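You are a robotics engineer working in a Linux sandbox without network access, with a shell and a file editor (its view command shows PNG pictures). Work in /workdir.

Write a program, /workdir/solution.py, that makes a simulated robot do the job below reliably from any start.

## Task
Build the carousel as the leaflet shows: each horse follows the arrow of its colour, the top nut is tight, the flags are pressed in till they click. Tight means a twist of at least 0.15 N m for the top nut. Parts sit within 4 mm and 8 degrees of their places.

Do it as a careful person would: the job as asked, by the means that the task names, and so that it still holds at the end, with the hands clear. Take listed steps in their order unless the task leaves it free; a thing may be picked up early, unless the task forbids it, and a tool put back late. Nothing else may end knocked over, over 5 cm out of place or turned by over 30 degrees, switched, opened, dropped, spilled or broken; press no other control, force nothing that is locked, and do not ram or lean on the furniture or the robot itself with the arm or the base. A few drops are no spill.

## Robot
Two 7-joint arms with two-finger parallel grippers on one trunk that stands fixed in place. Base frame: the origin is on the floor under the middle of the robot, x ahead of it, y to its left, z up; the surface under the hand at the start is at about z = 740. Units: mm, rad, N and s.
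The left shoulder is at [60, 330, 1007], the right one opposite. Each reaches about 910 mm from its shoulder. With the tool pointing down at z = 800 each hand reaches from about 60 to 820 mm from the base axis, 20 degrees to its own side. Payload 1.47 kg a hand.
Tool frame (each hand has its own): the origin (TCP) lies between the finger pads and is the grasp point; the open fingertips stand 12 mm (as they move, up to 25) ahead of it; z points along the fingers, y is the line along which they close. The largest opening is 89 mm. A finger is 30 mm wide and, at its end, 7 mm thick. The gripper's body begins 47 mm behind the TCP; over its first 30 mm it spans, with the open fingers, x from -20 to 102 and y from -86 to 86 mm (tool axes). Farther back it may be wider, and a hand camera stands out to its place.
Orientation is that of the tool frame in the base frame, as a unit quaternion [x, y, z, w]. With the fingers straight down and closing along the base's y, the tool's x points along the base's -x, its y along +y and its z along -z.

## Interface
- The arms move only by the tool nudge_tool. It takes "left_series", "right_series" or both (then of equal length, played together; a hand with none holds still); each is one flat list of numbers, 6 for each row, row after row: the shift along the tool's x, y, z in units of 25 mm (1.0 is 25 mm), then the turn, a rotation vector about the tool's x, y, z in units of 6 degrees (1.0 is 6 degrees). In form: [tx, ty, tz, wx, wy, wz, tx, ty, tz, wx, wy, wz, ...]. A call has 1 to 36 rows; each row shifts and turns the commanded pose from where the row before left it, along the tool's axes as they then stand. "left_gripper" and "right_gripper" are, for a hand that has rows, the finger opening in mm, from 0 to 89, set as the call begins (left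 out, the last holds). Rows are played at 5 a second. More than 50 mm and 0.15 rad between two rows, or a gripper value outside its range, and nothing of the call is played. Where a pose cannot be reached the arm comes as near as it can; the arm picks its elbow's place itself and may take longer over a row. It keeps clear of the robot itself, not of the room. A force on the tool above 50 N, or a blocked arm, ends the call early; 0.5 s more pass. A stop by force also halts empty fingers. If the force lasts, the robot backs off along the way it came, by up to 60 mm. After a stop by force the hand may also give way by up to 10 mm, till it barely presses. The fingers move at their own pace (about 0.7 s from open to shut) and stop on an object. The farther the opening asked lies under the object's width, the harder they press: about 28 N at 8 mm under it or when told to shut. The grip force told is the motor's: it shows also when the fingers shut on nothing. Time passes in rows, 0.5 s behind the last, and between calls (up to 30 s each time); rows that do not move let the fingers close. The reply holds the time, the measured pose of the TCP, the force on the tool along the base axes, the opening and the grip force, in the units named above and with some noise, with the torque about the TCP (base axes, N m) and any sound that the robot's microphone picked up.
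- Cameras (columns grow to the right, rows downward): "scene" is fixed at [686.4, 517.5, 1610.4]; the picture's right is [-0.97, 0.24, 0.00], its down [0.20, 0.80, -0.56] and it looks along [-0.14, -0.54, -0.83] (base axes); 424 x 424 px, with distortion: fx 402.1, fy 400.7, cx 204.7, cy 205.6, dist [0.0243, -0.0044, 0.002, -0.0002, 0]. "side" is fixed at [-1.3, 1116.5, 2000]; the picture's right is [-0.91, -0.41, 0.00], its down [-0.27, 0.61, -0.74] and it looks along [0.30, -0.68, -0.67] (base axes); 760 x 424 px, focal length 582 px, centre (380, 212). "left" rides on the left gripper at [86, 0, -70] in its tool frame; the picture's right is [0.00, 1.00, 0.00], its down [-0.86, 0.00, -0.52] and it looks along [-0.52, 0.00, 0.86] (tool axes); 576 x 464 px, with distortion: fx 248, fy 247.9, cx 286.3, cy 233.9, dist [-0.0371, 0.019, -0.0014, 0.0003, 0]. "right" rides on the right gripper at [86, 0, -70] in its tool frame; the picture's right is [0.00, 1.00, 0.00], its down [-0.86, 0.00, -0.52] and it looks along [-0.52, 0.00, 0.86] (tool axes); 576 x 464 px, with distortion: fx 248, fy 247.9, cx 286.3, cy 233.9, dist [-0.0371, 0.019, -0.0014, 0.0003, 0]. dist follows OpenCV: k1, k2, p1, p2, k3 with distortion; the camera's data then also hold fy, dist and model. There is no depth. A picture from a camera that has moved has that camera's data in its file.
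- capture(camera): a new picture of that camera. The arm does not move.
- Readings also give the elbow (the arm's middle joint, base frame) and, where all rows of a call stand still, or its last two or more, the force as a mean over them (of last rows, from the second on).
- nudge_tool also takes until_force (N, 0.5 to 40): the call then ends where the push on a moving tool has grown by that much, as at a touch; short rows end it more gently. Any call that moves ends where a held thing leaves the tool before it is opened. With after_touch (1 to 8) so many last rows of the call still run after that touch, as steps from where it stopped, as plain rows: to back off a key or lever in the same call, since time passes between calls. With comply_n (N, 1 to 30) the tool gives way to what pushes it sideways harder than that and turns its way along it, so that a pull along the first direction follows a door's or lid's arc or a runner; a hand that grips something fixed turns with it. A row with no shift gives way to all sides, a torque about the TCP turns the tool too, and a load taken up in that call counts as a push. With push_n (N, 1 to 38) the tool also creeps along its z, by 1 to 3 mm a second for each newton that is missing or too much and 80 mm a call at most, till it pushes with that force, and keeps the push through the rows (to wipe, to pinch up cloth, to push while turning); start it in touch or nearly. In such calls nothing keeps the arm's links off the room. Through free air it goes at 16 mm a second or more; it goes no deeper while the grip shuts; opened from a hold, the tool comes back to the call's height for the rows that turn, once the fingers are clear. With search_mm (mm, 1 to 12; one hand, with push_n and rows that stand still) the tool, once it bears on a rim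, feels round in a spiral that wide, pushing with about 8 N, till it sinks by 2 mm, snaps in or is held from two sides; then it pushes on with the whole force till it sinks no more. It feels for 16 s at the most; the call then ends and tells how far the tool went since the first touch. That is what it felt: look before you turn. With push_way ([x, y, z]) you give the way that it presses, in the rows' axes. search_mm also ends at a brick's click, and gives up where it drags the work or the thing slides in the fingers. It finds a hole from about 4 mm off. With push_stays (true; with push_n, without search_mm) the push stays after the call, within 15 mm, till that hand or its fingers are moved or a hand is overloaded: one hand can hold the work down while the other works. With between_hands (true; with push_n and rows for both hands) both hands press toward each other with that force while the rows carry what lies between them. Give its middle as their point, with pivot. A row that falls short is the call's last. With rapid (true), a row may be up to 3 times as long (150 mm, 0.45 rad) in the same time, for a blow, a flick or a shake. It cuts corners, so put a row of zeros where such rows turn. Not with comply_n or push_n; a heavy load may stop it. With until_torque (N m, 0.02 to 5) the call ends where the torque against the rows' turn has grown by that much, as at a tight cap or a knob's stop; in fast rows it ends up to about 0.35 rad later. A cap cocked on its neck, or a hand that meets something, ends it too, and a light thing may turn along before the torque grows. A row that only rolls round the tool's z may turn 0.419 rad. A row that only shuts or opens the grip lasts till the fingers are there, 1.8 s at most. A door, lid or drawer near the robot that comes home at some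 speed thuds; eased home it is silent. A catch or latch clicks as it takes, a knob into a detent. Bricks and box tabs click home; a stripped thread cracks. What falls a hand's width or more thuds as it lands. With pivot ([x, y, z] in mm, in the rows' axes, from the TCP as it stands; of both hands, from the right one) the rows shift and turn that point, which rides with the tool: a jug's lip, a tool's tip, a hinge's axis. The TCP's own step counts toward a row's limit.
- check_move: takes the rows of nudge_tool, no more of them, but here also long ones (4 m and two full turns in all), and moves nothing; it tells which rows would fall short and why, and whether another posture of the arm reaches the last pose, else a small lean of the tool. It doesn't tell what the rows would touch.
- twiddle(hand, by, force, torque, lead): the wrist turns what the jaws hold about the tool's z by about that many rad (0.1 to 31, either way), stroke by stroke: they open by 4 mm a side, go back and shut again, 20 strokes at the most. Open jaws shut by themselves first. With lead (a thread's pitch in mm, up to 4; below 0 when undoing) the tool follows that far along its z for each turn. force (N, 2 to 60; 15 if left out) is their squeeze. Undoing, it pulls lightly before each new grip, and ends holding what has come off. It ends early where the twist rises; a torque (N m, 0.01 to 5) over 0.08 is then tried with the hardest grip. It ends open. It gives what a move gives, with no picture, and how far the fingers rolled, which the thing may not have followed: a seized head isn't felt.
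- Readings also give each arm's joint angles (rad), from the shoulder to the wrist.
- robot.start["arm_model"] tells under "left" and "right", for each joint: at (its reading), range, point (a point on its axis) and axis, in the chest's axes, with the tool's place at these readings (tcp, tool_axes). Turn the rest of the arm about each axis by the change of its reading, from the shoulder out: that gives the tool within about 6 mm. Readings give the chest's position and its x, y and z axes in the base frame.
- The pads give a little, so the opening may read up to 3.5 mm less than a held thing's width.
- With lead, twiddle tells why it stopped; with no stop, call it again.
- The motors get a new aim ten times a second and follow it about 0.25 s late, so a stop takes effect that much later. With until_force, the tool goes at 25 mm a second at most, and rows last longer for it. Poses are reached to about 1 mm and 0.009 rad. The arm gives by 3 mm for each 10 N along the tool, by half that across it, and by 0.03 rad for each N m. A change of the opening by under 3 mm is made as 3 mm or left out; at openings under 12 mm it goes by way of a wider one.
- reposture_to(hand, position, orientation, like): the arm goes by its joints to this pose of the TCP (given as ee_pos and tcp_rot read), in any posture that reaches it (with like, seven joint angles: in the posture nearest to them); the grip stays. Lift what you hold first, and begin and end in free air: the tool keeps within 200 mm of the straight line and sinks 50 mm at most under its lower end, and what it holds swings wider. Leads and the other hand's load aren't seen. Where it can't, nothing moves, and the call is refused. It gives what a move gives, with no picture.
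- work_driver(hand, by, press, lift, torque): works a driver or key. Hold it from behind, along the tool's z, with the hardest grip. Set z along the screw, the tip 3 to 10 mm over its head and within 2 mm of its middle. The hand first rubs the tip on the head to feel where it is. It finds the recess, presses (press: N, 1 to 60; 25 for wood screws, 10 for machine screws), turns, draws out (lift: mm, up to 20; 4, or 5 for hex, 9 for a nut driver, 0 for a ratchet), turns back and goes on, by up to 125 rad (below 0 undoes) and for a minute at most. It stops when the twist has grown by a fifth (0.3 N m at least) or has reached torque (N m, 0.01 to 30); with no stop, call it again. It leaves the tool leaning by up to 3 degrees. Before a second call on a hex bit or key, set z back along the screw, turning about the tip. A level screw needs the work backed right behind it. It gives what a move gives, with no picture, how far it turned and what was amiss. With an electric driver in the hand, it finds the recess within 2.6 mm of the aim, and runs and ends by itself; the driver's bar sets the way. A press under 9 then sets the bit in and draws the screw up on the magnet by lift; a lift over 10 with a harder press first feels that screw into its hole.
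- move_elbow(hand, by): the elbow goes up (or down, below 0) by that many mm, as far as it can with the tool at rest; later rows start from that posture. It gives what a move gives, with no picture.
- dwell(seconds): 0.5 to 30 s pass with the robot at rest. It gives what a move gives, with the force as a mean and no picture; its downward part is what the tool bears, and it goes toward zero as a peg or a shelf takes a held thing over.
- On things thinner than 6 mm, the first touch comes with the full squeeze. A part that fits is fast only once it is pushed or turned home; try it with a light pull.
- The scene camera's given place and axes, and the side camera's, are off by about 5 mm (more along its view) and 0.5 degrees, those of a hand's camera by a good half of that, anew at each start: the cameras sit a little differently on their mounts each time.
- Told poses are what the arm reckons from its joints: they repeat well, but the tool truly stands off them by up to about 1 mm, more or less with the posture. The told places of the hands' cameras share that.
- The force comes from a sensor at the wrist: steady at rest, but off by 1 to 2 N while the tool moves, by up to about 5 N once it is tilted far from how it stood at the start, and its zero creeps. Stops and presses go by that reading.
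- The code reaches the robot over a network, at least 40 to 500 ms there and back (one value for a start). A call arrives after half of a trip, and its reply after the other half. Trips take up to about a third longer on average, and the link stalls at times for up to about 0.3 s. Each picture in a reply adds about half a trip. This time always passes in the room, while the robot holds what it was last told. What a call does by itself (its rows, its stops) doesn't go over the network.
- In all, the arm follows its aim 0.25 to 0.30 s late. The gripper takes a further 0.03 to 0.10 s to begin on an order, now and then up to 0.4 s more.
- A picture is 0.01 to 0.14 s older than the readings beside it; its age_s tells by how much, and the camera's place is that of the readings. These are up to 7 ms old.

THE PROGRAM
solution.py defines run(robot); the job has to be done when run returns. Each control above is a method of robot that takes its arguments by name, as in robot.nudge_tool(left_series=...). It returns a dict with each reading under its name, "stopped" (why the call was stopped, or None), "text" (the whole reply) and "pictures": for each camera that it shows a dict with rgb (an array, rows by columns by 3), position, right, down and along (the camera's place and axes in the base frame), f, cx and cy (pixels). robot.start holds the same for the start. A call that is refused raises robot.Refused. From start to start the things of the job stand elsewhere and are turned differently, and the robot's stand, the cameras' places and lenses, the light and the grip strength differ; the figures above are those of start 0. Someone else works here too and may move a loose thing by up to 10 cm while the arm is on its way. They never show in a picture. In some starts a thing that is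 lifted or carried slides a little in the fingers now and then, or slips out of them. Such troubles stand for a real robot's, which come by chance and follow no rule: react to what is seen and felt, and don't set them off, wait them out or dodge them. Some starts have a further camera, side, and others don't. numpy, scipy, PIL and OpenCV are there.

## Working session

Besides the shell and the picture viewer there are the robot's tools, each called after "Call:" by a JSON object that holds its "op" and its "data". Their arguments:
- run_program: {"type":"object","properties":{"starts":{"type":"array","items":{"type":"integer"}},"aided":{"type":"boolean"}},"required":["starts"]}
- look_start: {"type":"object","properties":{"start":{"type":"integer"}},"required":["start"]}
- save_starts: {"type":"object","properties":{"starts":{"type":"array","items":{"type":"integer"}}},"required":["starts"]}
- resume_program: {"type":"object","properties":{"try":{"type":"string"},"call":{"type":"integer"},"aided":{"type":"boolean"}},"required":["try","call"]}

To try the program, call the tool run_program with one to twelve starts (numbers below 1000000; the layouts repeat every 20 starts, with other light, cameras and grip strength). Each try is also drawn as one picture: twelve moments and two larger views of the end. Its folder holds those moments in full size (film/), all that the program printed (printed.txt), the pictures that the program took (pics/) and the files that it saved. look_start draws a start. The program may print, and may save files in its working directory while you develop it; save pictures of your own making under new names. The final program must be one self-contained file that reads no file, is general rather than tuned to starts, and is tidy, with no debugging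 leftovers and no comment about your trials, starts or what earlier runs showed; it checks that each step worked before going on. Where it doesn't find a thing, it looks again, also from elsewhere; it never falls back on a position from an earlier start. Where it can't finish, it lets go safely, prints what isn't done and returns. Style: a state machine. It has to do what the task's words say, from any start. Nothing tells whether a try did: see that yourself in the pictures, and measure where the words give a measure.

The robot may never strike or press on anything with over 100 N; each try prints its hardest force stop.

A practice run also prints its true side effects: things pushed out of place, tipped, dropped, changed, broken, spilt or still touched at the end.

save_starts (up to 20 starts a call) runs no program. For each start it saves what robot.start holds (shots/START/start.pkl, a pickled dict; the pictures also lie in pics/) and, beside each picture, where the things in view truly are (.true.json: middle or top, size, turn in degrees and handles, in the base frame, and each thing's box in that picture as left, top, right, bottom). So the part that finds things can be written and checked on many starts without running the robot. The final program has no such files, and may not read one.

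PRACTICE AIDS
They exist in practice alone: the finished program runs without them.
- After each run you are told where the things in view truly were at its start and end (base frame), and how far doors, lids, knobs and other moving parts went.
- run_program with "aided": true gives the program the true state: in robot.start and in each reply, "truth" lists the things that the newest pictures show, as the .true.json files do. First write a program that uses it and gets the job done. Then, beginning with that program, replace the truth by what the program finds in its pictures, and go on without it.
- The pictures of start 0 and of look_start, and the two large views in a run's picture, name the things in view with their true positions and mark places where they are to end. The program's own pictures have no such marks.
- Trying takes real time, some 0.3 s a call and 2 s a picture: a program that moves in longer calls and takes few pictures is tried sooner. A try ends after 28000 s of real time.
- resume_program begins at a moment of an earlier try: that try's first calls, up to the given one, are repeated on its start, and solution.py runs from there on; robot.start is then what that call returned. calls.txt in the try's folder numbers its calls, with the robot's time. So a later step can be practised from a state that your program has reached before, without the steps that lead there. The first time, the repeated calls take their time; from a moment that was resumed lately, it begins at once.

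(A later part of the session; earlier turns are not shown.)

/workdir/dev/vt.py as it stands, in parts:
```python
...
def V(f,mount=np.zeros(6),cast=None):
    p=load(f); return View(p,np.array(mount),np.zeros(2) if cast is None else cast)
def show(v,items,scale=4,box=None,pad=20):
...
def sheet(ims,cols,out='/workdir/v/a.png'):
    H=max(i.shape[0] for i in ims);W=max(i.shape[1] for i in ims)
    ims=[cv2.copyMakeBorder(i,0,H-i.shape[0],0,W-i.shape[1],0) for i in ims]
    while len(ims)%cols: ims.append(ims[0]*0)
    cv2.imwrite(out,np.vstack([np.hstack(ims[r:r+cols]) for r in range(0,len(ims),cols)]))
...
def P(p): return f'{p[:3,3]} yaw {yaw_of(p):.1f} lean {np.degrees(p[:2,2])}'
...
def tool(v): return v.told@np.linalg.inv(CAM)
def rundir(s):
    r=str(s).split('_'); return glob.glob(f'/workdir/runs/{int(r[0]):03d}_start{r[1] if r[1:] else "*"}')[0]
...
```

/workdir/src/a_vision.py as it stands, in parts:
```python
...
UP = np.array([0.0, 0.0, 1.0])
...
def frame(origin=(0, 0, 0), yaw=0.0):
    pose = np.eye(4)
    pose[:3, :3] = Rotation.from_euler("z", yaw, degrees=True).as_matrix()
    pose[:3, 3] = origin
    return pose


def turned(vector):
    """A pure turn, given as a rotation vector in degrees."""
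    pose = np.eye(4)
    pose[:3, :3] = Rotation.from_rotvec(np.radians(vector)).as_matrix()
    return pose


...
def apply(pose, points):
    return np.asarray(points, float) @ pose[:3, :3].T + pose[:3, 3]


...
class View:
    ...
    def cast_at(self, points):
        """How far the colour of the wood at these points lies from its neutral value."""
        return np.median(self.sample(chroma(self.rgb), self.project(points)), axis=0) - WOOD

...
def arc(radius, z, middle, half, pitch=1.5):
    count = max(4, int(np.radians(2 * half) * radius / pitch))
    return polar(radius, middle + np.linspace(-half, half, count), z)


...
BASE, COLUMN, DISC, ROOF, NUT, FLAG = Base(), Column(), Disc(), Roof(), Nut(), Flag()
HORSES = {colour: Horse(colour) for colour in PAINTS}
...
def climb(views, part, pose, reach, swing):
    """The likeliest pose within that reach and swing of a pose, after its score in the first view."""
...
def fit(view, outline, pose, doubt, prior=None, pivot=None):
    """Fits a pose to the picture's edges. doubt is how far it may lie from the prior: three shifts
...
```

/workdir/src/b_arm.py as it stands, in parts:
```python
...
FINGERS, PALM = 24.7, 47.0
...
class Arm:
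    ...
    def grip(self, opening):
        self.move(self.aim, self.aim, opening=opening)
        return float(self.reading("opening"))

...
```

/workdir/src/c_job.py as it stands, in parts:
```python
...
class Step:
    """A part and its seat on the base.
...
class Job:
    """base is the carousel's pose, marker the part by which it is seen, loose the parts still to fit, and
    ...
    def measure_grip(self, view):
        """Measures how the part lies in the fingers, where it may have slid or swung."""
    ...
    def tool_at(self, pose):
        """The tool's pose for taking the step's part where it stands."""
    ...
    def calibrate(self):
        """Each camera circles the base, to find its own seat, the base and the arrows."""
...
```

```bash
cd /workdir; cat src/a_vision.py
```

```text
"""Builds the toy carousel: column, six horses, canopy disc, roof, top nut, six flags.

Lengths are in mm, angles in degrees, forces in N. A pose is a 4 x 4 matrix in the base frame.
"""
from collections import Counter, namedtuple
from contextlib import suppress
from enum import Enum
from functools import cached_property, lru_cache
from itertools import product

import cv2
import numpy as np
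from scipy.optimize import least_squares
from scipy.spatial.transform import Rotation

TABLE = 740.0
UP = np.array([0.0, 0.0, 1.0])


# ---------------------------------------------------------------- geometry

def frame(origin=(0, 0, 0), yaw=0.0):
    pose = np.eye(4)
    pose[:3, :3] = Rotation.from_euler("z", yaw, degrees=True).as_matrix()
    pose[:3, 3] = origin
    return pose


def turned(vector):
    """A pure turn, given as a rotation vector in degrees."""
    pose = np.eye(4)
    pose[:3, :3] = Rotation.from_rotvec(np.radians(vector)).as_matrix()
    return pose


def shifted(pose, shift, turn=(0, 0, 0)):
    """The pose shifted, and turned about its own origin, along the base axes."""
    moved = turned(turn) @ pose
    moved[:3, 3] = pose[:3, 3] + shift
    return moved


def apply(pose, points):
    return np.asarray(points, float) @ pose[:3, :3].T + pose[:3, 3]


def yaw_of(pose):
    return bearing(pose[:3, 0])


def lean_of(pose):
    return float(np.degrees(np.arccos(np.clip(abs(pose[2, 2]), 0, 1))))


def wrap(angle, period=360.0):
    return (angle + period / 2) % period - period / 2


def bearing(vector):
    return float(np.degrees(np.arctan2(vector[1], vector[0])))


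def apart(a, b):
    """The level distance between two poses or points."""
    a, b = (np.asarray(c)[:2, 3] if np.ndim(c) == 2 else np.asarray(c)[:2] for c in (a, b))
    return float(np.linalg.norm(a - b))


def polar(radius, angle, z=0.0):
    radius, angle, z = np.broadcast_arrays(radius, np.radians(angle), z)
    return np.stack([radius * np.cos(angle), radius * np.sin(angle), z], -1).astype(float)


def line(a, b, count):
    return np.linspace(np.asarray(a, float), np.asarray(b, float), count)


def ramp(value, low, high):
    return np.clip((value - low) / (high - low), 0, 1)


# ---------------------------------------------------------------- pictures

WOOD = np.array([0.24, -0.39])
PAINTS = ("pink", "white", "teal")


def chroma(rgb):
    """log(red / green) and log(blue / green): the colour without its brightness."""
    logs = np.log(cv2.GaussianBlur(rgb, (0, 0), 0.7) + 4)
    return logs[..., [0, 2]] - logs[..., [1]]


def camera_axes(picture):
    return np.stack([picture[name] for name in ("right", "down", "along")], 1)


class View:
    """A picture with its camera, corrected by the camera's true seat on its mount."""

    def __init__(self, picture, mount, cast):
        self.rgb = picture["rgb"].astype(np.float32)
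        self.linear = (self.rgb / 255) ** 2.2
        self.focal = np.array([picture["f"], picture.get("fy", picture["f"])])
        self.middle = np.array([picture["cx"], picture["cy"]])
        self.dist = np.array(picture.get("dist", np.zeros(5)), float)
        self.told = frame(picture["position"])
        self.told[:3, :3] = camera_axes(picture)
        self.remount(mount)
        self.maps = self._colour_maps(cast)

    def remount(self, mount, shift=(0, 0, 0)):
        self.camera = frame(shift) @ self.told @ frame(mount[:3]) @ turned(mount[3:])
        self.eye = self.camera[:3, 3]

    def _colour_maps(self, cast):
        u, v = np.moveaxis(chroma(self.rgb) - cast.astype(np.float32), 2, 0)
        light = cv2.GaussianBlur(self.rgb.max(2), (0, 0), 0.7)
        light /= np.percentile(light, 90)
        lit = ramp(light, 0.12, 0.22)
        rough = cv2.medianBlur(self.rgb.astype(np.uint8), 21).astype(np.float32)
        contrast = np.linalg.norm(self.rgb - rough, axis=2) / (np.linalg.norm(rough, axis=2) + 20)
        maps = {
            "teal": ramp(u, -0.30, -0.52) * ramp(light, 0.06, 0.12),
            "mat": ramp(u, 0.0, -0.12) * ramp(u, -0.50, -0.36) * lit,
            "white": ramp(v, -0.38, -0.24) * ramp(u, -0.14, -0.04) * ramp(u, 0.36, 0.24)
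            * ramp(light, 0.28, 0.42),
            "pink": ramp(v, -0.22, -0.08) * ramp(u, 0.25, 0.38) * ramp(u, 0.88, 0.72) * lit,
            "red": ramp(u, 0.45, 0.75) * ramp(v, 0.02, -0.08) * ramp(v, -0.7, -0.5) * lit,
            "wood": ramp(v, -0.26, -0.34) * ramp(v, -0.78, -0.62) * ramp(u, 0.0, 0.1)
            * ramp(u, 0.55, 0.42) * lit,
            "gold": ramp(v + 0.6 * (u - 0.25), -0.56, -0.74) * ramp(u, -0.05, 0.1) * lit,
            "warmth": ramp(v + 0.6 * (u - 0.25), -0.2, -1.0) * ramp(u, -0.45, -0.2) * lit,
            "yellow": ramp(v, -0.7, -1.05) * lit,
            "dark": ramp(light, 0.36, 0.2) * ramp(np.hypot(u, v), 0.5, 0.35),
            "hole": ramp(light, 0.5, 0.3),
            "spot": ramp(contrast, 0.05, 0.25) * ramp(rough[..., 1] / (rough[..., 0] + 4), 1.2, 1.5),
        }
        maps["stripe"] = np.maximum(maps["red"], maps["white"])
        maps["paint"] = np.max([maps[colour] for colour in PAINTS], axis=0)
        return {name: image.astype(np.float32) for name, image in maps.items()}

    def project(self, points):
        local = (np.asarray(points, float) - self.eye) @ self.camera[:3, :3]
        depth = np.maximum(local[..., 2], 1e-3)
        x, y = np.clip(local[..., 0] / depth, -3, 3), np.clip(local[..., 1] / depth, -3, 3)
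        k1, k2, p1, p2, k3 = self.dist
        r2 = x * x + y * y
        gain = 1 + r2 * (k1 + r2 * (k2 + r2 * k3))
        bent = np.stack([x * gain + 2 * p1 * x * y + p2 * (r2 + 2 * x * x),
                         y * gain + 2 * p2 * x * y + p1 * (r2 + 2 * y * y)], -1)
        return bent * self.focal + self.middle

    @staticmethod
    def sample(image, pixels):
        listed = pixels.reshape(-1, 2).astype(np.float32)
        padded = np.pad(listed, ((0, 1024 - len(listed) % 1024), (0, 0))).reshape(-1, 1024, 2)
        values = cv2.remap(image, padded, None, cv2.INTER_LINEAR)
        values = values.reshape(-1, *image.shape[2:])[:len(listed)]
        return values.reshape(*pixels.shape[:-1], *image.shape[2:])

    def faces(self, points):
        """Which points lie in the part of the picture that the fingers leave free."""
        pixels = self.project(points)
        return np.all((pixels > 12) & (pixels < self.middle * [2, 1] + [-12, 28]), axis=-1)

    def shows(self, colour, points):
        """How much each point is seen in that colour, from 0 to 1."""
        return self.sample(self.maps[colour], self.project(points))

    def cast_at(self, points):
        """How far the colour of the wood at these points lies from its neutral value."""
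        return np.median(self.sample(chroma(self.rgb), self.project(points)), axis=0) - WOOD

    def edges(self, curve, colour, reach):
        """Finds, next to each point of a curve, a step that has that colour on its left only.

        Gives the points that have one, the step's pixel, its normal and its strength."""
        pixels = self.project(curve)
        along = np.gradient(pixels, axis=0)
        along /= np.linalg.norm(along, axis=1, keepdims=True) + 1e-9
        left = along[:, ::-1] * [1, -1]
        offsets = np.arange(-reach - 2, reach + 2.01, 0.5)
        across = pixels[:, None] + offsets[:, None] * left[:, None]
        profile, tint, dark = (sum(self.sample(image, across + s * along[:, None]) for s in (-0.8, 0, 0.8)) / 3
                               for image in (self.linear, self.maps[colour], self.maps["dark"]))
        step = profile[:, 4:] - profile[:, :-4] + profile[:, 3:-1] - profile[:, 1:-3]
        slope = np.linalg.norm(step, axis=2) / 2
        before, top, after = slope[:, 1:-3], slope[:, 2:-2], slope[:, 3:-1]
        strength = top / (np.linalg.norm(profile[:, 4:-4], axis=2) + 0.02)
        good = (top >= before) & (top >= after) & (strength > 0.06) & (tint[:, 8:] - tint[:, :-8] > 0.2)
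        if colour != "hole":
            good &= np.maximum(dark[:, 8:], dark[:, :-8]) < 0.5
        offsets = offsets[4:-4] + 0.25 * (after - before) / np.maximum(2 * top - before - after, 1e-6)
        best = np.arange(len(pixels)), np.argmax(good * top * np.exp(-0.5 * (offsets / reach) ** 2), axis=1)
        found = pixels + offsets[best][:, None] * left
        good = good[best] & np.all((found > 4) & (found < np.array(self.rgb.shape[1::-1]) - 5), axis=1)
        return curve[good], found[good], left[good], np.minimum(strength[best][good] / 0.3, 1)


# ---------------------------------------------------------------- the kit

def lathe(profile, count, rings=4):
    """Points and outward normals of a turned surface; the profile runs from below upward."""
    points, normals = [], []
    angles = (np.arange(count) + 0.5) * 360 / count
    for (r0, z0), (r1, z1) in zip(profile, profile[1:]):
        for share in (np.arange(rings) + 0.5) / rings:
            points.append(polar(r0 + (r1 - r0) * share, angles, z0 + (z1 - z0) * share))
            normals.append(polar(z1 - z0, angles, r0 - r1) / np.hypot(z1 - z0, r0 - r1))
    return np.concatenate(points), np.concatenate(normals)


def flat(points):
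    points = np.asarray(points, float).reshape(-1, 3)
    return points, np.tile(UP, (len(points), 1))


def filled(corners, pitch):
    """Grid points inside a polygon."""
    corners = np.array(corners, np.float32)
    axes = [np.arange(low + pitch / 2, high, pitch) for low, high in zip(corners.min(0), corners.max(0))]
    return np.array([(a, b) for a in axes[0] for b in axes[1]
                     if cv2.pointPolygonTest(corners, (float(a), float(b)), False) > 0])


def plate(corners, half_width):
    """Points throughout an upright plate with that outline in x and z."""
    layers = np.linspace(0.3 - half_width, half_width - 0.3, int(1.5 * half_width) + 1)
    return np.array([(x, y, z) for x, z in filled(corners, 1.0) for y in layers])


def spun(profile, pitch=2.0):
    """Points throughout a turned body; the profile runs from below upward."""
    rings = filled([(0, profile[0][1])] + profile + [(0, profile[-1][1])], pitch)
    return np.concatenate([arc(radius, z, 0, 180, pitch) for radius, z in rings])


def block(xs, ys, zs, pitch=4.0):
    """Points throughout a box."""
    axes = [np.linspace(low, high, int(abs(high - low) / pitch) + 2) for low, high in (xs, ys, zs)]
    return np.stack(np.meshgrid(*axes), -1).reshape(-1, 3)


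def striped(points, normals, red_at):
    red = np.cos(6 * (np.arctan2(points[:, 1], points[:, 0]) - np.radians(red_at))) > 0
    return [("red", points[red], normals[red]), ("white", points[~red], normals[~red])]


def arc(radius, z, middle, half, pitch=1.5):
    count = max(4, int(np.radians(2 * half) * radius / pitch))
    return polar(radius, middle + np.linspace(-half, half, count), z)


def drum(eye, radius, low, high, colour, pitch=1.5):
    """The near lower rim and the two sides of an upright cylinder, as seen from the eye."""
    toward = bearing(eye)
    half = np.degrees(np.arccos(min(radius / max(np.hypot(*eye[:2]), 1e-6), 0.95)))
    count = max(3, int((high - low) / pitch / 2))
    sides = [(colour, polar(radius, toward + s * half, np.linspace(low + 1.5, high - 1.5, count)[::s]))
             for s in (-1, 1)]
    return [(colour, arc(radius, low, toward, half, pitch))] + sides


class Part:
    """A part's shape about its axis, with the origin at its lower end.

    cloud: (colour, points, normals) of its surface; core: the same, whichever way it is turned;
    solid: (colour, points) throughout it; stand: points on the rack or dowel that it comes on;
    pinches: (height, width) where it may be taken when it has fallen; foot: the radius that it stands on;
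    outline(eye): (colour, curve) of the edges that an eye there sees, the colour on the curve's left."""
    period = 360.0
    rest = lead = 0.0
    least = 0.6
    slender, swings = False, (0,)
    stand = np.zeros((0, 3))

    @cached_property
    def points(self):
        return np.concatenate([points for _, points in self.solid])

    def outline(self, eye):
        raise NotImplementedError


class Base(Part):
    """The origin is the middle of the platform; x points at one of the six sockets."""
    name, period, least = "base", 60.0, 0.35
    HEIGHT, RADIUS, RING, ROD, SOCKET = 19.0, 75.0, 53.0, 151.0, 15.0
    height = 0.0

    def __init__(self):
        rim = [("red", *lathe([(75, -15), (75, 0), (72, 0)], 36, 1))]
        inside = np.concatenate([polar(53, np.arange(30, 360, 60)), arc(39, 0, 0, 170, 20), arc(67, 0, 0, 170, 20)])
        paint = [(x, y, 0) for x in (-7.5, -5, 5, 7.5) for y in (-9, -5, 0, 5, 9)]
        self.core = rim + [("wood", *flat(arc(67, 0, 0, 170, 25))), ("paint", *flat(arc(53, 0, 0, 175, 13)))]
        self.cloud = rim + [("wood", *flat(inside)),
                            ("paint", *flat([apply(self.socket(60 * k), paint) for k in range(6)]))]
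        rod, patch = spun([(4, 0), (4, self.ROD)]), block((-9, 9), (-16, 16), (0, 0), 2)
        self.points = np.concatenate([spun([(76, -1.5), (76, 0.5)]), rod])
        self.solid = [("wood", rod), ("paint", np.concatenate([apply(self.socket(60 * k), patch) for k in range(6)]))]

    def socket(self, angle):
        return frame(polar(self.RING, angle), angle)

    def outline(self, eye):
        curves = [("wood", arc(71.8, 0, 0, 179, 4))]
        for angle in range(0, 360, 60):
            socket = self.socket(angle)
            curves += [("hole", apply(socket @ frame(yaw=side), line((3.2, -1.2, 0), (3.2, 1.2, 0), 3)))
                       for side in (0, 90, 180, 270)]
            curves += [("paint", apply(socket, line((9 * s, -6 * s, 0), (9 * s, 6 * s, 0), 5))) for s in (-1, 1)]
        return curves

    def arrow(self, views, pose, angle):
        """The colour of the arrow at a socket, and 1 if it points anticlockwise, else -1."""
        def seen(colour, points):
            points = apply(pose @ self.socket(angle), points)
            return np.median([view.shows(colour, points).mean() for view in views])

        colour = max(PAINTS, key=lambda paint: seen(paint, arc(7, 0, 0, 160, 3)))
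        return colour, max((1, -1), key=lambda way: seen(colour, line((0, 14 * way, 0), (0, 16 * way, 0), 3)))


class Column(Part):
    name, period = "column", 60.0
    height, width, radius, hold = 88.0, 34.0, 17.0, 100.0
    pinches, foot, grain, stand = ((74, 34), (44, 34)), 17.0, 4.5, spun([(4, 0), (4, 14)])

    def __init__(self):
        surface = lathe([(17, 0), (17, 88), (6, 88)], 48, 6)
        self.cloud = striped(*surface, 15)
        self.core = [(colour, *lathe([(17, 0), (17, 88), (6, 88)], 11, 2)) for colour in ("red", "white")]
        self.solid = [("stripe", spun([(17, 0), (17, 88)]))]

    def outline(self, eye):
        toward = bearing(eye)
        seams = [("red" if angle % 60 else "white", polar(17, angle, np.linspace(5, 83, 12)))
                 for angle in range(0, 360, 30) if abs(wrap(angle - toward)) < 50]
        return drum(eye, 17, 0, 88, "stripe") + seams + [("stripe", arc(17, 88, toward + 180, 90))]


class Disc(Part):
    name, period, rest = "canopy disc", 60.0, 12.0
    height, width, radius, hold = 23.0, 26.0, 76.0, 34.5
    pinches, foot, grain, stand = ((18, 26),), 13.0, 9.0, block((-20, 20), (-20, 20), (0, 0), 2)
    THICK, RING = 8.0, 64.0

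    def __init__(self):
        rim = [("teal", *flat(arc(72, 8, 0, 178, 6)))]
        self.core = [("teal", *flat(arc(r, 8, 0, 165, 30))) for r in (57, 69)]
        self.cloud = rim + [("spot", *flat(polar(self.RING, np.arange(0, 360, 60), 8)))]
        plank = spun([(75, 0), (75, 8)])
        self.solid = [("teal", plank[np.hypot(*plank.T[:2]) > 40]), ("wood", spun([(13, 8), (13, 23)]))]

    def outline(self, eye):
        toward = bearing(eye)
        curves = [arc(13, 8, toward, 70)[::-1], arc(13, 23, toward + 180, 70)[::-1]]
        holes = [("spot", polar(self.RING, angle, 8) + arc(2.65, 0, 0, 168, 1)) for angle in range(0, 360, 60)]
        for angle in range(0, 360, 10):
            near = eye @ polar(1, angle) > self.radius
            curves.append(polar(69.2, angle, 0 if near else 8) + arc(6.8, 0, angle, 40, 2))
        return [("teal", curve) for curve in curves] + holes


class Roof(Part):
    name, period = "roof", 60.0
    height, width, radius, hold = 42.0, 28.0, 50.0, 54.5
    pinches, foot, grain = ((37, 28),), 14.0, 6.0

    def __init__(self):
        hub = [("gold", *lathe([(14, 28), (14, 42), (6, 42)], 12, 2))]
        self.cloud = striped(*lathe([(50, 1), (14, 28)], 48, 5), 45) + hub
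        self.core = [(colour, *lathe([(50, 1), (20, 24)], 11, 2)) for colour in ("red", "white")] + hub
        cone = spun([(50, 0), (14, 28)])
        self.solid = [("stripe", cone[np.hypot(*cone.T[:2]) > 28]), ("gold", spun([(14, 28), (14, 42)]))]

    def outline(self, eye):
        toward = bearing(eye)
        seams = [("white" if angle % 60 else "red", line(polar(46, angle, 4), polar(18, angle, 25), 8))
                 for angle in range(0, 360, 30) if abs(wrap(angle - toward)) < 100]
        return seams + [("stripe", arc(50, 0.5, toward, 110, 2)), ("gold", arc(14, 28, toward, 70))]


class Canopy(Part):
    """The disc with the roof clamped onto it; roof is that part's pose in the disc's frame."""
    name, period, least = "canopy", 60.0, 0.4

    def __init__(self, roof):
        self.roof = roof
        self.core, self.cloud = ([(colour, apply(roof, points), normals @ roof[:3, :3].T)
                                  for colour, points, normals in cloud] for cloud in (ROOF.core, ROOF.cloud))

    def outline(self, eye):
        stripes = ROOF.outline(apply(np.linalg.inv(self.roof), eye))
        return DISC.outline(eye) + [(colour, apply(self.roof, curve)) for colour, curve in stripes]


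class Nut(Part):
    name, period = "top nut", 0.0
    height, width, radius, hold = 34.0, 25.0, 12.5, 28.0
    pinches, foot, grain, stand = ((12, 25), (7, 25)), 12.5, 2.0, spun([(4, 0), (4, 10)])

    def __init__(self):
        profile = [(12.5, 0), (12.5, 15), (5, 20), (7.5, 26), (5, 32), (0, 34)]
        self.cloud = [("gold", *lathe(profile[:2], 24, 5)), ("gold", *lathe(profile[1:], 16, 2))]
        self.core = [("gold", *lathe(profile, 6, 1))]
        self.solid = [("gold", spun(profile))]

    def outline(self, eye):
        middle = np.array([0, 0, 26.3])
        ray = (eye - middle) / np.linalg.norm(eye - middle)
        across = polar(1, bearing(eye) + 90)
        x, y, _ = arc(7.5, 0, 90, 80, 1).T
        ball = middle + x[:, None] * across + y[:, None] * np.cross(ray, across)
        return drum(eye, 12.5, 0, 15, "gold", 1) + [("gold", ball)]


class Horse(Part):
    """x is the way that the horse looks."""
    least, swings = 0.4, (0, -3, 3, -6, 6)
    height, width, radius, hold, slender = 102.0, 6.0, 24.0, 99.0, True
    pinches, foot, grain = ((11, 6), (88, 6), (80, 6), (96, 6)), 3.0, 2.8
    stand = block((-20, 20), (-11, 11), (15, 15), 2)
    BODY = [(-22.5, 41), (-21, 51), (-6, 53), (-6, 45), (5.5, 45), (5.5, 53.5), (11, 68.5), (17, 64.5),
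            (23, 58), (21, 55), (15, 57), (14.5, 46.5), (19.5, 41), (19, 33), (17, 33), (16, 39),
            (12, 37), (8.5, 28.5), (7, 30.5), (7, 40), (-6, 40), (-6.5, 34), (-10, 27.5), (-12, 30),
            (-13, 33.5), (-18, 29), (-19.5, 31.5), (-14, 40.5), (-15.5, 48.5), (-19, 48.5), (-20.5, 41)]

    def __init__(self, colour):
        self.colour, self.name = colour, colour + " horse"
        saddle = [(-5.5, 45), (5.5, 45), (5.5, 53.5), (-5.5, 53.5)]
        pole = [plate([(-3, low), (3, low), (3, high), (-3, high)], 3) for low, high in ((17, 41), (52, 102))]
        self.cloud = [(colour, *flat(plate(self.BODY, 4))),
                      ("gold", *flat(np.concatenate(pole + [plate(saddle, 4.5)])))]
        self.core = [("gold", *flat(line((0, 0, 54), (0, 0, 99), 8))), (colour, *flat(arc(12, 48, 0, 165, 6)))]
        gold = np.concatenate([self.cloud[1][1], plate([(-3, 0), (3, 0), (3, 17), (-3, 17)], 3)])
        self.solid = [(colour, self.cloud[0][1]), ("gold", gold)]

    def outline(self, eye):
        near = np.sign(eye[1])

        def edge(colour, y, start, end, count):
            return colour, line((start[0], y * near, start[1]), (end[0], y * near, end[1]), count)[::int(-near)]

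        rear, front = (-3 if eye[0] * way > 3 else 3 for way in (-1, 1))
        return [edge("gold", 3, (-1.5, 0), (1.5, 0), 7), edge("gold", 4.5, (-3, 45), (3, 45), 5),
                edge("gold", rear, (-3, 28), (-3, 3), 11), edge("gold", front, (3, 3), (3, 28), 11),
                edge(self.colour, -4, (-8, 52.7), (-19, 51.3), 6), edge(self.colour, -4, (22, 59), (17.5, 64), 4)]


class Flag(Part):
    """x is the way that the pennant points."""
    name, rest, lead, least = "flag", 3.0, 7.0, 0.35
    height, width, radius, hold, slender = 45.0, 4.0, 20.0, 46.0, True
    pinches, foot, grain = ((18, 12), (14, 12)), 2.5, 1.3
    stand = block((-14, 14), (-8, 8), (7, 7), 2)
    PEG = 8.0
    PENNANT = [(2, 32), (20, 38.5), (2, 45)]

    def __init__(self):
        stem = [lathe([(5.8, 8), (5.8, 20), (2, 20)], 36, 10)[0], lathe([(1.8, 20), (1.8, 45)], 10, 25)[0]]
        self.cloud = [("yellow", *flat(np.concatenate(stem + [plate(self.PENNANT, 0.6)])))]
        self.core = [("yellow", *flat(line((0, 0, 10), (0, 0, 42), 9)))]
        self.points = spun([(2.5, 0), (2.5, 8), (6, 8), (6, 20), (2, 20), (2, 45)], 1.0)
        painted = [self.points[self.points[:, 2] > self.PEG]] + 3 * [plate(self.PENNANT, 0.6)]
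        self.solid = [("yellow", spun([(4, 10), (4, 18)], 1.0)), ("gold", np.concatenate(painted))]

    def outline(self, eye):
        curves = drum(eye, 6, 8, 20, "gold", 0.8)
        if abs(eye[1]) > abs(eye[0]):
            low, tip, high = ((x, 0, z) for x, z in self.PENNANT[::int(-np.sign(eye[1]))])
            curves += [("gold", line(start, end, 14)[2:-2]) for start, end in ((low, tip), (tip, high))]
            curves += drum(eye, 2, 23, 45, "gold")[1:]
        return curves


BASE, COLUMN, DISC, ROOF, NUT, FLAG = Base(), Column(), Disc(), Roof(), Nut(), Flag()
HORSES = {colour: Horse(colour) for colour in PAINTS}


# ---------------------------------------------------------------- finding parts

def in_sight(view, cloud, pose, slender):
    """The colours and points of a cloud that the view can see, with the area that each stands for."""
    groups = [(colour, apply(pose, points), normals @ pose[:3, :3].T) for colour, points, normals in cloud]
    if slender:
        points = np.concatenate([group[1] for group in groups])
        ranges = np.linalg.norm(points - view.eye, axis=1)
        order = np.argsort(ranges)
        cells = np.floor(view.project(points[order]) * ranges.mean() / view.focal / 1.5) @ [1, 10000]
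        nearest = np.zeros(len(points), bool)
        nearest[order[np.unique(cells, return_index=True)[1]]] = True
        masks = np.split(nearest, np.cumsum([len(group[1]) for group in groups])[:-1])
        return [(colour, points[mask], np.ones(mask.sum())) for (colour, points, _), mask in zip(groups, masks)]
    seen = []
    for colour, points, normals in groups:
        rays = view.eye - points
        facing = np.sum(normals * rays, 1) / np.linalg.norm(rays, axis=1)
        seen.append((colour, points[facing > 0], facing[facing > 0]))
    return seen


def likeness(view, seen, shifts):
    """For each shift: how well the picture shows the points' colours (0 to 1), and the area explained."""
    sums = np.array([view.shows(colour, points + shifts[:, None]) @ areas for colour, points, areas in seen])
    totals = np.array([areas.sum() + 1e-6 for _, _, areas in seen])[:, None]
    return np.exp(np.mean(np.log(sums / totals + 0.05), axis=0)) / 1.05, np.sum(sums - 0.4 * totals, axis=0)


def score(view, part, pose):
    return float(likeness(view, in_sight(view, part.cloud, pose, part.slender), np.zeros((1, 3)))[0][0])


def grid(reach, count):
    steps = np.linspace(-reach, reach, count)
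    return np.array([(x, y, 0) for x in steps for y in steps])


def climb(views, part, pose, reach, swing):
    """The likeliest pose within that reach and swing of a pose, after its score in the first view."""
    swing = min(swing, part.period / 2)
    while True:
        shifts = grid(reach, 7)
        count = 2 * int(max(2, swing / min(15, 1 + part.period / 15))) + 1
        turns = np.linspace(-swing, swing, count if swing else 1)
        scores = np.zeros((len(turns), len(shifts)))
        for view in views:
            for row, turn in zip(scores, turns):
                seen = in_sight(view, part.cloud, shifted(pose, 0, turn * UP), part.slender)
                row += likeness(view, seen, shifts)[int(part.slender)]
        scores -= 1e-3 * np.linalg.norm(shifts, axis=1) / reach
        turn, shift = np.unravel_index(np.argmax(scores), scores.shape)
        pose = shifted(pose, shifts[shift], turns[turn] * UP)
        if reach < 1:
            return score(views[0], part, pose), pose
        reach, swing = reach * 0.45, min(swing * 0.5, 3 * swing / count)


def search(view, part, spots, least):
    """The poses among the spots at which an upright part scores at least that, best first."""
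    scores = []
    for chunk in np.array_split(spots, len(spots) // 150 + 1):
        middle = chunk.mean(0)
        scores.append(likeness(view, in_sight(view, part.core, frame(middle), False), chunk - middle)[0])
    scores, found = np.concatenate(scores), []
    for _ in range(12):
        if scores.max() < 0.25:
            break
        spot = spots[np.argmax(scores)]
        scores[np.linalg.norm(spots - spot, axis=1) < 22] = 0
        found.append(climb([view], part, frame(spot), 6, 180))
    kept = []
    for value, pose in sorted(found, key=lambda item: -item[0]):
        if value >= least and all(apart(pose, other) > 25 for _, other in kept):
            kept.append((value, pose))
    return kept


def matches(view, outline, pose, reach):
    """Pairs the points of an outline with the edges that the picture shows next to them."""
    inverse = np.linalg.inv(pose)
    curves = outline(apply(inverse, view.eye))
    found = [view.edges(apply(pose, curve), colour, reach) for colour, curve in curves]
    points, pixels, normals, weights = (np.concatenate(column) for column in zip(*found))
    return apply(inverse, points), pixels, normals, weights


def misfit(view, pose, points, pixels, normals, weights):
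    return np.sum((view.project(apply(pose, points)) - pixels) * normals, axis=1) * weights


def fit(view, outline, pose, doubt, prior=None, pivot=None):
    """Fits a pose to the picture's edges. doubt is how far it may lie from the prior: three shifts
    of the pivot and three turns about it. Gives the pose and the count of edges that agree."""
    prior = pose if prior is None else prior
    pivot = frame(prior[:3, 3] if pivot is None else pivot)
    local = np.linalg.inv(pivot) @ prior
    doubt = np.maximum(np.array(doubt, float), 1e-3)
    start = np.linalg.inv(pivot) @ pose @ np.linalg.inv(local)
    change = np.r_[start[:3, 3], Rotation.from_matrix(start[:3, :3]).as_rotvec(degrees=True)]

    def changed(values):
        return pivot @ frame(values[:3]) @ turned(values[3:]) @ local

    agreeing = 0
    for reach in (3.0, 2.0, 1.5):
        pairs = matches(view, outline, pose, reach)
        if len(pairs[0]) < 6:
            return pose, 0
        for _ in range(5):
            errors = misfit(view, pose, *pairs)
            slopes = np.stack([misfit(view, changed(trial), *pairs) - errors
                               for trial in change + 0.01 * np.eye(6)], 1) / 0.01
            trust = 4 / (1 + (errors / (0.25 * reach)) ** 2)
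            normal = slopes.T @ (trust[:, None] * slopes) + np.diag(doubt ** -2)
            change = change - np.linalg.solve(normal, slopes.T @ (trust * errors) + change / doubt ** 2)
            pose = changed(change)
        agreeing = int(np.sum(np.abs(misfit(view, pose, *pairs)) < 0.6 * pairs[3]))
    return pose, agreeing


def calibrate(views, poses):
    """From several views of the base: the camera's seat, the base's pose and the error in pixels."""
    pairs = [matches(view, BASE.outline, pose, 1.5) for view, pose in zip(views, poses)]

    def errors(values):
        for view in views:
            view.remount(values[:6])
        pose = frame(values[6:9], values[9])
        edges = [misfit(view, pose, *pair) for view, pair in zip(views, pairs)]
        return np.concatenate(edges + [values[:3] / 10, values[3:6]])

    guess = np.r_[np.zeros(6), np.mean([pose[:3, 3] for pose in poses], 0), yaw_of(poses[0])]
    guess = least_squares(errors, guess).x
    result = least_squares(errors, guess, loss="cauchy", f_scale=0.3)
    return result.x[:6], frame(result.x[6:9], result.x[9]), float(np.median(np.abs(errors(result.x))))
```

```bash
cd /workdir; cat > dev/y1.py <<'E'
exec(open('/workdir/dev/vt.py').read())
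exec(open('/workdir/src/a_vision2.py').read()); exec(open('/workdir/src/b_arm.py').read()); exec(open('/workdir/src/c_job.py').read())
def pics(d,side): return sorted((f for f in glob.glob(f'{d}/pics/*_{side}.png') if not os.path.basename(f).startswith('000')),key=lambda f:int(os.path.basename(f).split('_')[0]))
def calib(d,side):
    fs=pics(d,side); fs=fs[1:5] if side=='right' else fs[:4]
    rough=frame((598,20,768),0); views=[];poses=[]; cast=None
    for f in fs:
        v=V(f); val,pose=climb([v],BASE,rough,15,30); rough=pose
        if cast is None: cast=v.cast_at(apply(pose,arc(66,0,0,175,10)))
        views.append(v); poses.append(fit(v,BASE.outline,pose,(5,5,5,0,0,3))[0])
    m,p,e=calibrate(views,poses); return m,cast,p,e
if __name__=='__main__':
    d=rundir('35_131'); m,cast,base,e=calib(d,'right'); print(m,cast,P(base),e)
    part=HORSES['pink']
    class A: pass
    job=Job.__new__(Job); job.arm=A(); st=Step(part,frame(),0,33,90); job.steps=[st]
    ims=[]
    for n in (236,239,241,243,252,261,263):
        v=V(f'{d}/pics/{n}_right.png',m,cast); job.arm.pose=tool(v)
        for facing in (-90,):
            st.facing=facing; st.arm=A(); st.arm.outward=-1
            g=np.linalg.inv(job.tool_at(frame(2*UP))); job.taken=g.copy(); job.grip=g.copy(); job.measure_grip(v)
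            print(n,P(tool(v)),'| grip',job.grip[:3,3],np.degrees(np.arctan2(job.grip[0,2],-job.grip[2,2])),'| held',P(job.held))
            T=tool(v); pinch=T@frame((0,0,FINGERS-12)); tab=[]
            for swing in range(-15,16,3):
                row=[]
                for slide in range(-8,24,4):
                    guess=pinch@turned((0,swing,0))@frame((0,0,slide+12-FINGERS))@g
                    pose,a=fit(v,part.outline,guess,(1,1,1.5,0.7,0.7,0.5),pivot=pinch[:3,3]); row.append(a)
                tab.append(row)
                if n in(239,263): print('  ',swing,row)
            ims.append(show(v,[(part.outline,job.held)],box=480))
    sheet(ims,4)
E
python3 dev/y1.py
```

```text
[ 2.15  1.15 -7.99  0.1  -0.02  0.07] [-0.02  0.03] [598.37  19.84 768.99] yaw -0.1 lean [ 0. -0.] 0.15693823517376254
236 [651.05  19.64 975.92] yaw -0.2 lean [ 0.12 -0.18] | grip [ -3.    -0.65 101.01] 2.9658741716929153 | held [648.26  19.99 874.9 ] yaw 90.0 lean [2.84 0.01]
239 [650.04  19.42 908.6 ] yaw -0.9 lean [4.63 0.18] | grip [ -5.57  -0.4  105.81] 4.5309829744995485 | held [653.05  20.24 802.69] yaw 89.1 lean [-0.1  -0.37]
   -15 [13, 13, 13, 12, 12, 0, 7, 5]
   -12 [14, 0, 0, 0, 5, 10, 15, 15]
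   -9 [3, 4, 4, 6, 18, 17, 17, 12]
   -6 [5, 8, 13, 39, 37, 28, 24, 24]
   -3 [16, 19, 25, 32, 31, 14, 11, 8]
   0 [24, 25, 26, 26, 10, 7, 0, 0]
   3 [18, 18, 23, 24, 0, 0, 0, 0]
   6 [8, 11, 14, 0, 0, 0, 0, 0]
   9 [8, 9, 0, 0, 0, 0, 0, 0]
   12 [9, 8, 0, 0, 0, 0, 0, 0]
   15 [8, 0, 0, 0, 0, 0, 0, 0]
241 [649.98  21.04 901.61] yaw -0.8 lean [-0.35 -0.06] | grip [ -5.54  -0.46 105.79] 4.500988743049486 | held [643.8   21.47 795.86] yaw 89.2 lean [4.85 0.02]
243 [648.7   19.92 906.74] yaw -0.9 lean [4.52 0.35] | grip [ -0.81  -0.19 104.52] 0.23407595555268446 | held [656.14  20.76 802.49] yaw 89.1 lean [-4.29 -0.45]
252 [650.43  20.88 902.42] yaw -0.8 lean [-0.15 -0.32] | grip [  0.88   0.18 101.08] -0.11936789673636887 | held [651.04  20.13 801.35] yaw 89.2 lean [0.03 0.2 ]
261 [650.24  21.46 902.3 ] yaw -0.6 lean [ 0.19 -0.22] | grip [ -9.5  -0.4 105.4] 6.220977757421143 | held [641.1   21.55 796.86] yaw 89.6 lean [6.02 0.18]
263 [650.09  19.78 908.3 ] yaw -0.6 lean [6.28 0.16] | grip [ -9.64  -0.33 105.53] 6.365263381729456 | held [652.08  20.5  802.35] yaw 89.6 lean [ 0.07 -0.23]
   -15 [12, 12, 0, 0, 0, 8, 4, 12]
   -12 [0, 0, 2, 1, 13, 15, 19, 14]
   -9 [7, 9, 14, 27, 33, 24, 23, 22]
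   -6 [15, 18, 24, 34, 31, 34, 12, 8]
   -3 [25, 25, 26, 27, 11, 8, 0, 0]
   0 [18, 18, 22, 22, 0, 0, 0, 0]
   3 [8, 10, 10, 0, 0, 0, 0, 0]
   6 [5, 7, 0, 0, 0, 0, 0, 0]
   9 [6, 5, 0, 0, 0, 0, 0, 0]
   12 [3, 0, 0, 0, 0, 0, 0, 0]
   15 [0, 0, 0, 0, 0, 0, 0, 0]
```

View /workdir/v/a.png

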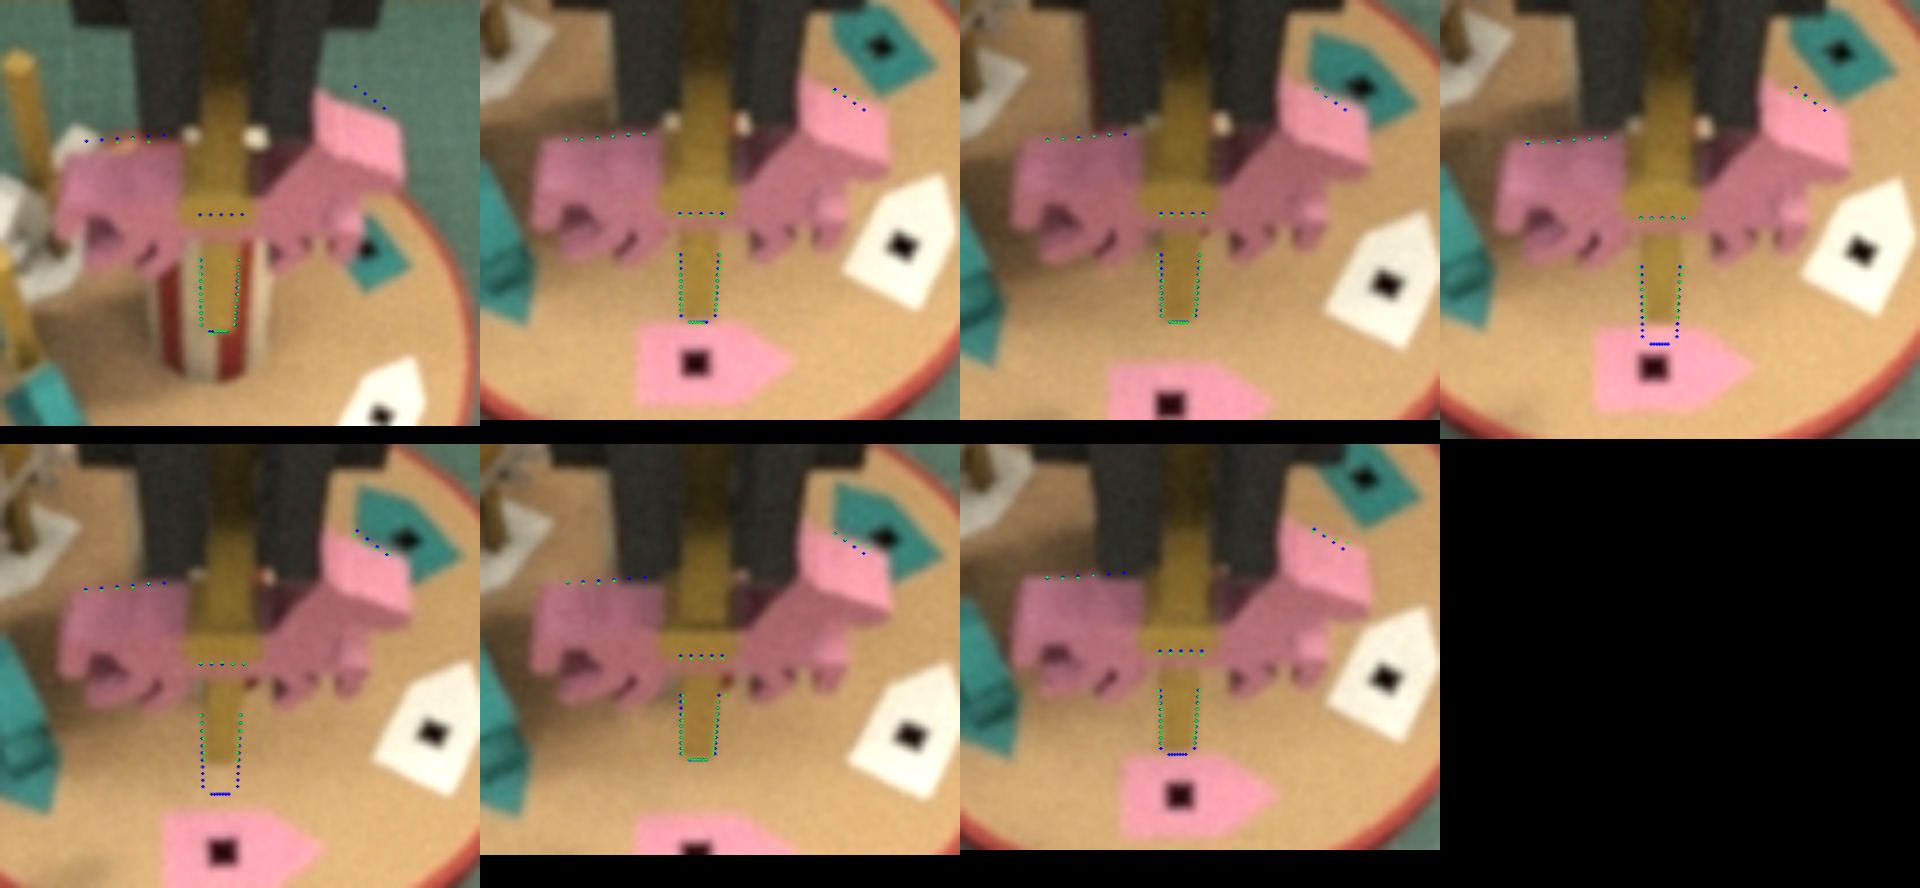

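```bash
cd /workdir; cat > dev/y2.py <<'E'
exec(open('/workdir/dev/y1.py').read().split("if __name__")[0])
d=rundir('35_131'); m,cast,base,e=calib(d,'right'); ml,cl,bl,el=calib(d,'left')
part=HORSES['pink']; ims=[]
v=V(f'{d}/pics/270_right.png',m,cast)
for z in (-15,-7,0):
    val,p=climb([v],part,base@frame((58,0,z),90),12,12); q,a=fit(v,part.outline,p,(1,1,0,0,0,3)); print(z,round(val,2),P(p),a,P(q)); ims.append(show(v,[(part.outline,q)],box=400))
for n in (284,287,294,298,301):
  v=V(f'{d}/pics/{n}_left.png',ml,cl); out=[]
  for z in (-15,0):
    val,p=climb([v],part,bl@frame((53,0,z),90),12,12); out.append(f'{z} {val:.2f} {(p-bl)[:3,3]}')
  print(n,P(tool(v)),out)
for f in ('239_right','252_right','263_right','298_left','166_left'):
    i=cv2.imread(f'{d}/pics/{f}.png')[180:380,186:386]; ims.append(cv2.resize(i[::-1,::-1],(400,400),interpolation=cv2.INTER_CUBIC))
sheet(ims,4)
E
python3 dev/y2.py; cat src/a_vision2.py
```

```text
-15 0.8 [654.32  24.7  753.99] yaw 89.9 lean [0. 0.] 20 [653.24  24.65 753.99] yaw 88.9 lean [-0.  0.]
-7 0.77 [657.19  24.3  761.99] yaw 86.1 lean [0. 0.] 26 [657.    24.29 761.99] yaw 87.5 lean [-0.  0.]
0 0.76 [660.9   23.69 768.99] yaw 85.4 lean [0. 0.] 25 [659.77  23.98 768.99] yaw 87.6 lean [ 0. -0.]
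284 [623.33  65.87 983.75] yaw 59.7 lean [-0.2  -0.08] ['-15 0.65 [ 60.8   -1.68 -15.  ]', '0 0.64 [59.66  5.35  0.  ]']
287 [622.79  64.23 900.62] yaw 60.1 lean [0.85 0.89] ['-15 0.78 [ 60.64  -5.88 -15.  ]', '0 0.74 [61.81  5.15  0.  ]']
294 [622.82  64.54 902.5 ] yaw 60.1 lean [0.87 0.89] ['-15 0.77 [ 60.47  -6.04 -15.  ]', '0 0.73 [61.32  5.35  0.  ]']
298 [480.78 253.59 894.69] yaw -179.9 lean [ 0.06 -0.  ] ['-15 0.42 [ 74.42  -8.45 -15.  ]', '0 0.49 [59.2   5.35  0.  ]']
301 [482.19 253.71 848.63] yaw -179.2 lean [ 0.09 -0.03] ['-15 0.34 [ 72.79  -6.83 -15.  ]', '0 0.38 [57.43  6.57  0.  ]']


# ---------------------------------------------------------------- finding a part that has fallen

UNSEEN = 0.35


def disk(size):
    return cv2.getStructuringElement(cv2.MORPH_ELLIPSE, (int(size) | 1,) * 2)


def standing_out(image, size):
    """What is left of a map without its areas wider than size."""
    return image - cv2.morphologyEx(cv2.blur(image, (3, 3)), cv2.MORPH_OPEN, disk(size))


class Hull:
    """Finds a part in any attitude, by how much of its colours it explains in several views.

    Poses are handled in swarms: their turns, and the places of the part's middle."""

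    def __init__(self, part, known):
        self.part, self.known, self.sights = part, known, []
        self.random = np.random.default_rng(0)
        self.middle = np.concatenate([points for _, points in part.solid]).mean(0)
        self.samples = [self.random.permutation(points) - self.middle for _, points in part.solid]

    def add(self, view, place):
        """Takes in a view of a place, but for what the fingers and the known parts may hide in it."""
        hidden = view.maps["dark"]
        for other, pose in self.known:
            for colour, points in other.solid:
                mask = np.zeros_like(hidden)
                columns, rows = np.clip(view.project(apply(pose, points)), 0, np.array(mask.shape[::-1]) - 1).T
                mask[rows.astype(int), columns.astype(int)] = 1
                hidden = np.maximum(hidden, cv2.dilate(mask, disk(7)) * cv2.dilate(view.maps[colour], disk(5)))
        scale, images = view.focal[0] / np.linalg.norm(view.eye - place), []
        for colour, _ in self.part.solid:
            image = view.maps[colour]
            if colour == "stripe":
                red = cv2.erode(view.maps["red"], disk(3))
                image = image * cv2.dilate(red, disk(0.6 * self.part.radius * scale + 6))
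            elif colour == "gold" and self.part.slender:
                image = ramp(standing_out(view.maps["warmth"], 15 * scale), 0.03, 0.2)
            elif self.part.slender:
                image = standing_out(image, 36 * scale)
            images.append(((image - UNSEEN) * (1 - hidden)).astype(np.float32))
        self.sights.append((view, images))

    def shown(self, turns, middles, blur, count):
        """For each colour and view: the view, the pixels of that many points and their evidence."""
        for group, samples in enumerate(self.samples):
            points = middles[:, None] + samples[:count] @ turns.as_matrix().transpose(0, 2, 1)
            for view, images in self.sights:
                pixels = view.project(points)
                values = view.sample(cv2.GaussianBlur(images[group], (0, 0), blur), pixels)
                yield view, pixels, np.where(points[..., 2] > TABLE - 2, values, -UNSEEN)

    def share(self, turns, middles, blur, count=50):
        """For each pose: how well the views show its points in their colours, from 0 to 1."""
        means = [values.mean(1) + UNSEEN for _, _, values in self.shown(turns, middles, blur, count)]
        means = np.reshape(means, (len(self.samples), len(self.sights), -1)).mean(1)
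        return np.prod(np.maximum(means, 1e-3), axis=0) ** (1 / len(means))

    def area(self, turns, middles, blur):
        """For each pose: the evidence summed over its silhouettes, each small cell of them counted once."""
        total = np.zeros(len(middles))
        for view, pixels, values in self.shown(turns, middles, blur, 400):
            sizes = view.focal[0] * self.part.grain / ((middles - view.eye) @ view.camera[:3, 2])
            cells = ((pixels - pixels[:, :1]) / sizes[:, None, None] + 0.5) // 1 % 48 @ [1, 48]
            cells = cells.astype(int) + 48 * 48 * np.arange(len(middles))[:, None]
            total += np.sum(values / np.bincount(cells.ravel())[cells], axis=1)
        return total

    def anneal(self, rate, turns, middles, steps, brood):
        """Lets the best poses breed, in ever smaller steps. Gives the best rating and the last parents."""
        swing = np.r_[[2.4 / max(self.part.height, 2 * self.part.radius)] * 2, 0.16]
        for step in steps:
            parents = self.random.integers(len(middles), size=brood)
            sizes = step * self.random.uniform(0.1, 1, (brood, 1))
            turns = turns[parents] * Rotation.from_rotvec(self.random.normal(size=(brood, 3)) * sizes * swing)
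            middles = middles[parents] + self.random.normal(size=(brood, 3)) * sizes
            values = rate(turns, middles, 0.3 + 0.3 * step)
            best = np.argsort(-values)[:brood // 25]
            turns, middles = turns[best], middles[best]
        return values.max(), turns, middles

    def best(self, guesses):
        """The best pose about these (turn, middle), whatever their roll, after its share."""
        rolls = Rotation.from_rotvec(np.linspace(0, 2 * np.pi, 25)[:, None] * UP)
        found = []
        for turn, middle in guesses:
            middles = np.tile(middle, (len(rolls), 1))
            kept = np.argsort(-self.area(turn * rolls, middles, 1.2))[:8]
            found.append(self.anneal(self.area, (turn * rolls)[kept], middles[kept], (3, 2.5, 2, 1.5, 1), 200))
        _, turns, middles = max(found, key=lambda item: item[0] * (item[1][0].apply(UP)[2] > -0.75))
        _, turns, middles = self.anneal(self.area, turns, middles, np.geomspace(1.5, 0.4, 6), 200)
        pose = frame(middles.mean(0))
        pose[:3, :3] = turns[0].as_matrix()
        return float(self.share(turns, middles, 0.5, 400).mean()), pose @ frame(-self.middle)

    def refine(self, pose, either_end=False):
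        turn, middle = Rotation.from_matrix(pose[:3, :3]), apply(pose, self.middle)
        flips = (0, 180) if either_end else (0,)
        return self.best([(turn * Rotation.from_euler("x", flip, degrees=True), middle) for flip in flips])

    def find(self, place, shoulders):
        """The best pose within some 200 mm of a place and within an arm's length, after its share."""
        cells = block((-200, 200), (-200, 200), (0, 140), 4) + np.r_[place[:2], TABLE + 2]
        cells = cells[np.min([np.hypot(*(cells - shoulder).T[:2]) for shoulder in shoulders], axis=0) < 725]
        odds = np.mean([view.sample(images[0], view.project(cells)) for view, images in self.sights], axis=0)
        odds = np.maximum(odds + 0.2, 1e-3).astype(float) ** 5
        odds *= np.exp(-np.sum((cells - place)[:, :2] ** 2, axis=1) / 130 ** 2)
        angles = self.random.uniform((0, -25, 0), (360, 125, 360), (40000, 3))
        turns = Rotation.from_euler("ZYZ", np.maximum(angles, 0), degrees=True)
        inner = self.random.choice(self.samples[0], len(turns))
        middles = self.random.choice(cells, len(turns), p=odds / odds.sum()) - turns.apply(inner)
        values, axes, found = self.share(turns, middles, 2.0, 25), turns.apply(UP), []
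        for _ in range(14):
            lead = np.argmax(values)
            alike = (np.linalg.norm(middles - middles[lead], axis=1) < 30) & (axes @ axes[lead] > 0.7)
            best = np.argsort(-values * alike)[:12]
            found.append(self.anneal(self.share, turns[best], middles[best], (5, 3.5, 2.5), 500))
            values[alike] = 0
        found.sort(key=lambda item: -item[0])
        return self.best([(turns[0], middles[0]) for _, turns, middles in found[:5]])


def trued(part, pose):
    """The pose set upright or level, where the views cannot tell it from that."""
    middle, axis = apply(pose, part.points.mean(0)), pose[:3, 2]
    for rest in (UP, polar(1, bearing(axis))):
        if axis @ rest > np.cos(np.arctan2(5, max(part.height / 2, part.radius))):
            return frame(middle) @ turned(np.degrees(np.cross(axis, rest))) @ frame(-middle) @ pose
    return pose


def lowest(part, pose):
    return min(apply(pose, part.points)[:, 2].min() - 0.3, pose[2, 3])


def standing(pose):
    return pose[2, 2] > np.cos(np.radians(1))
```

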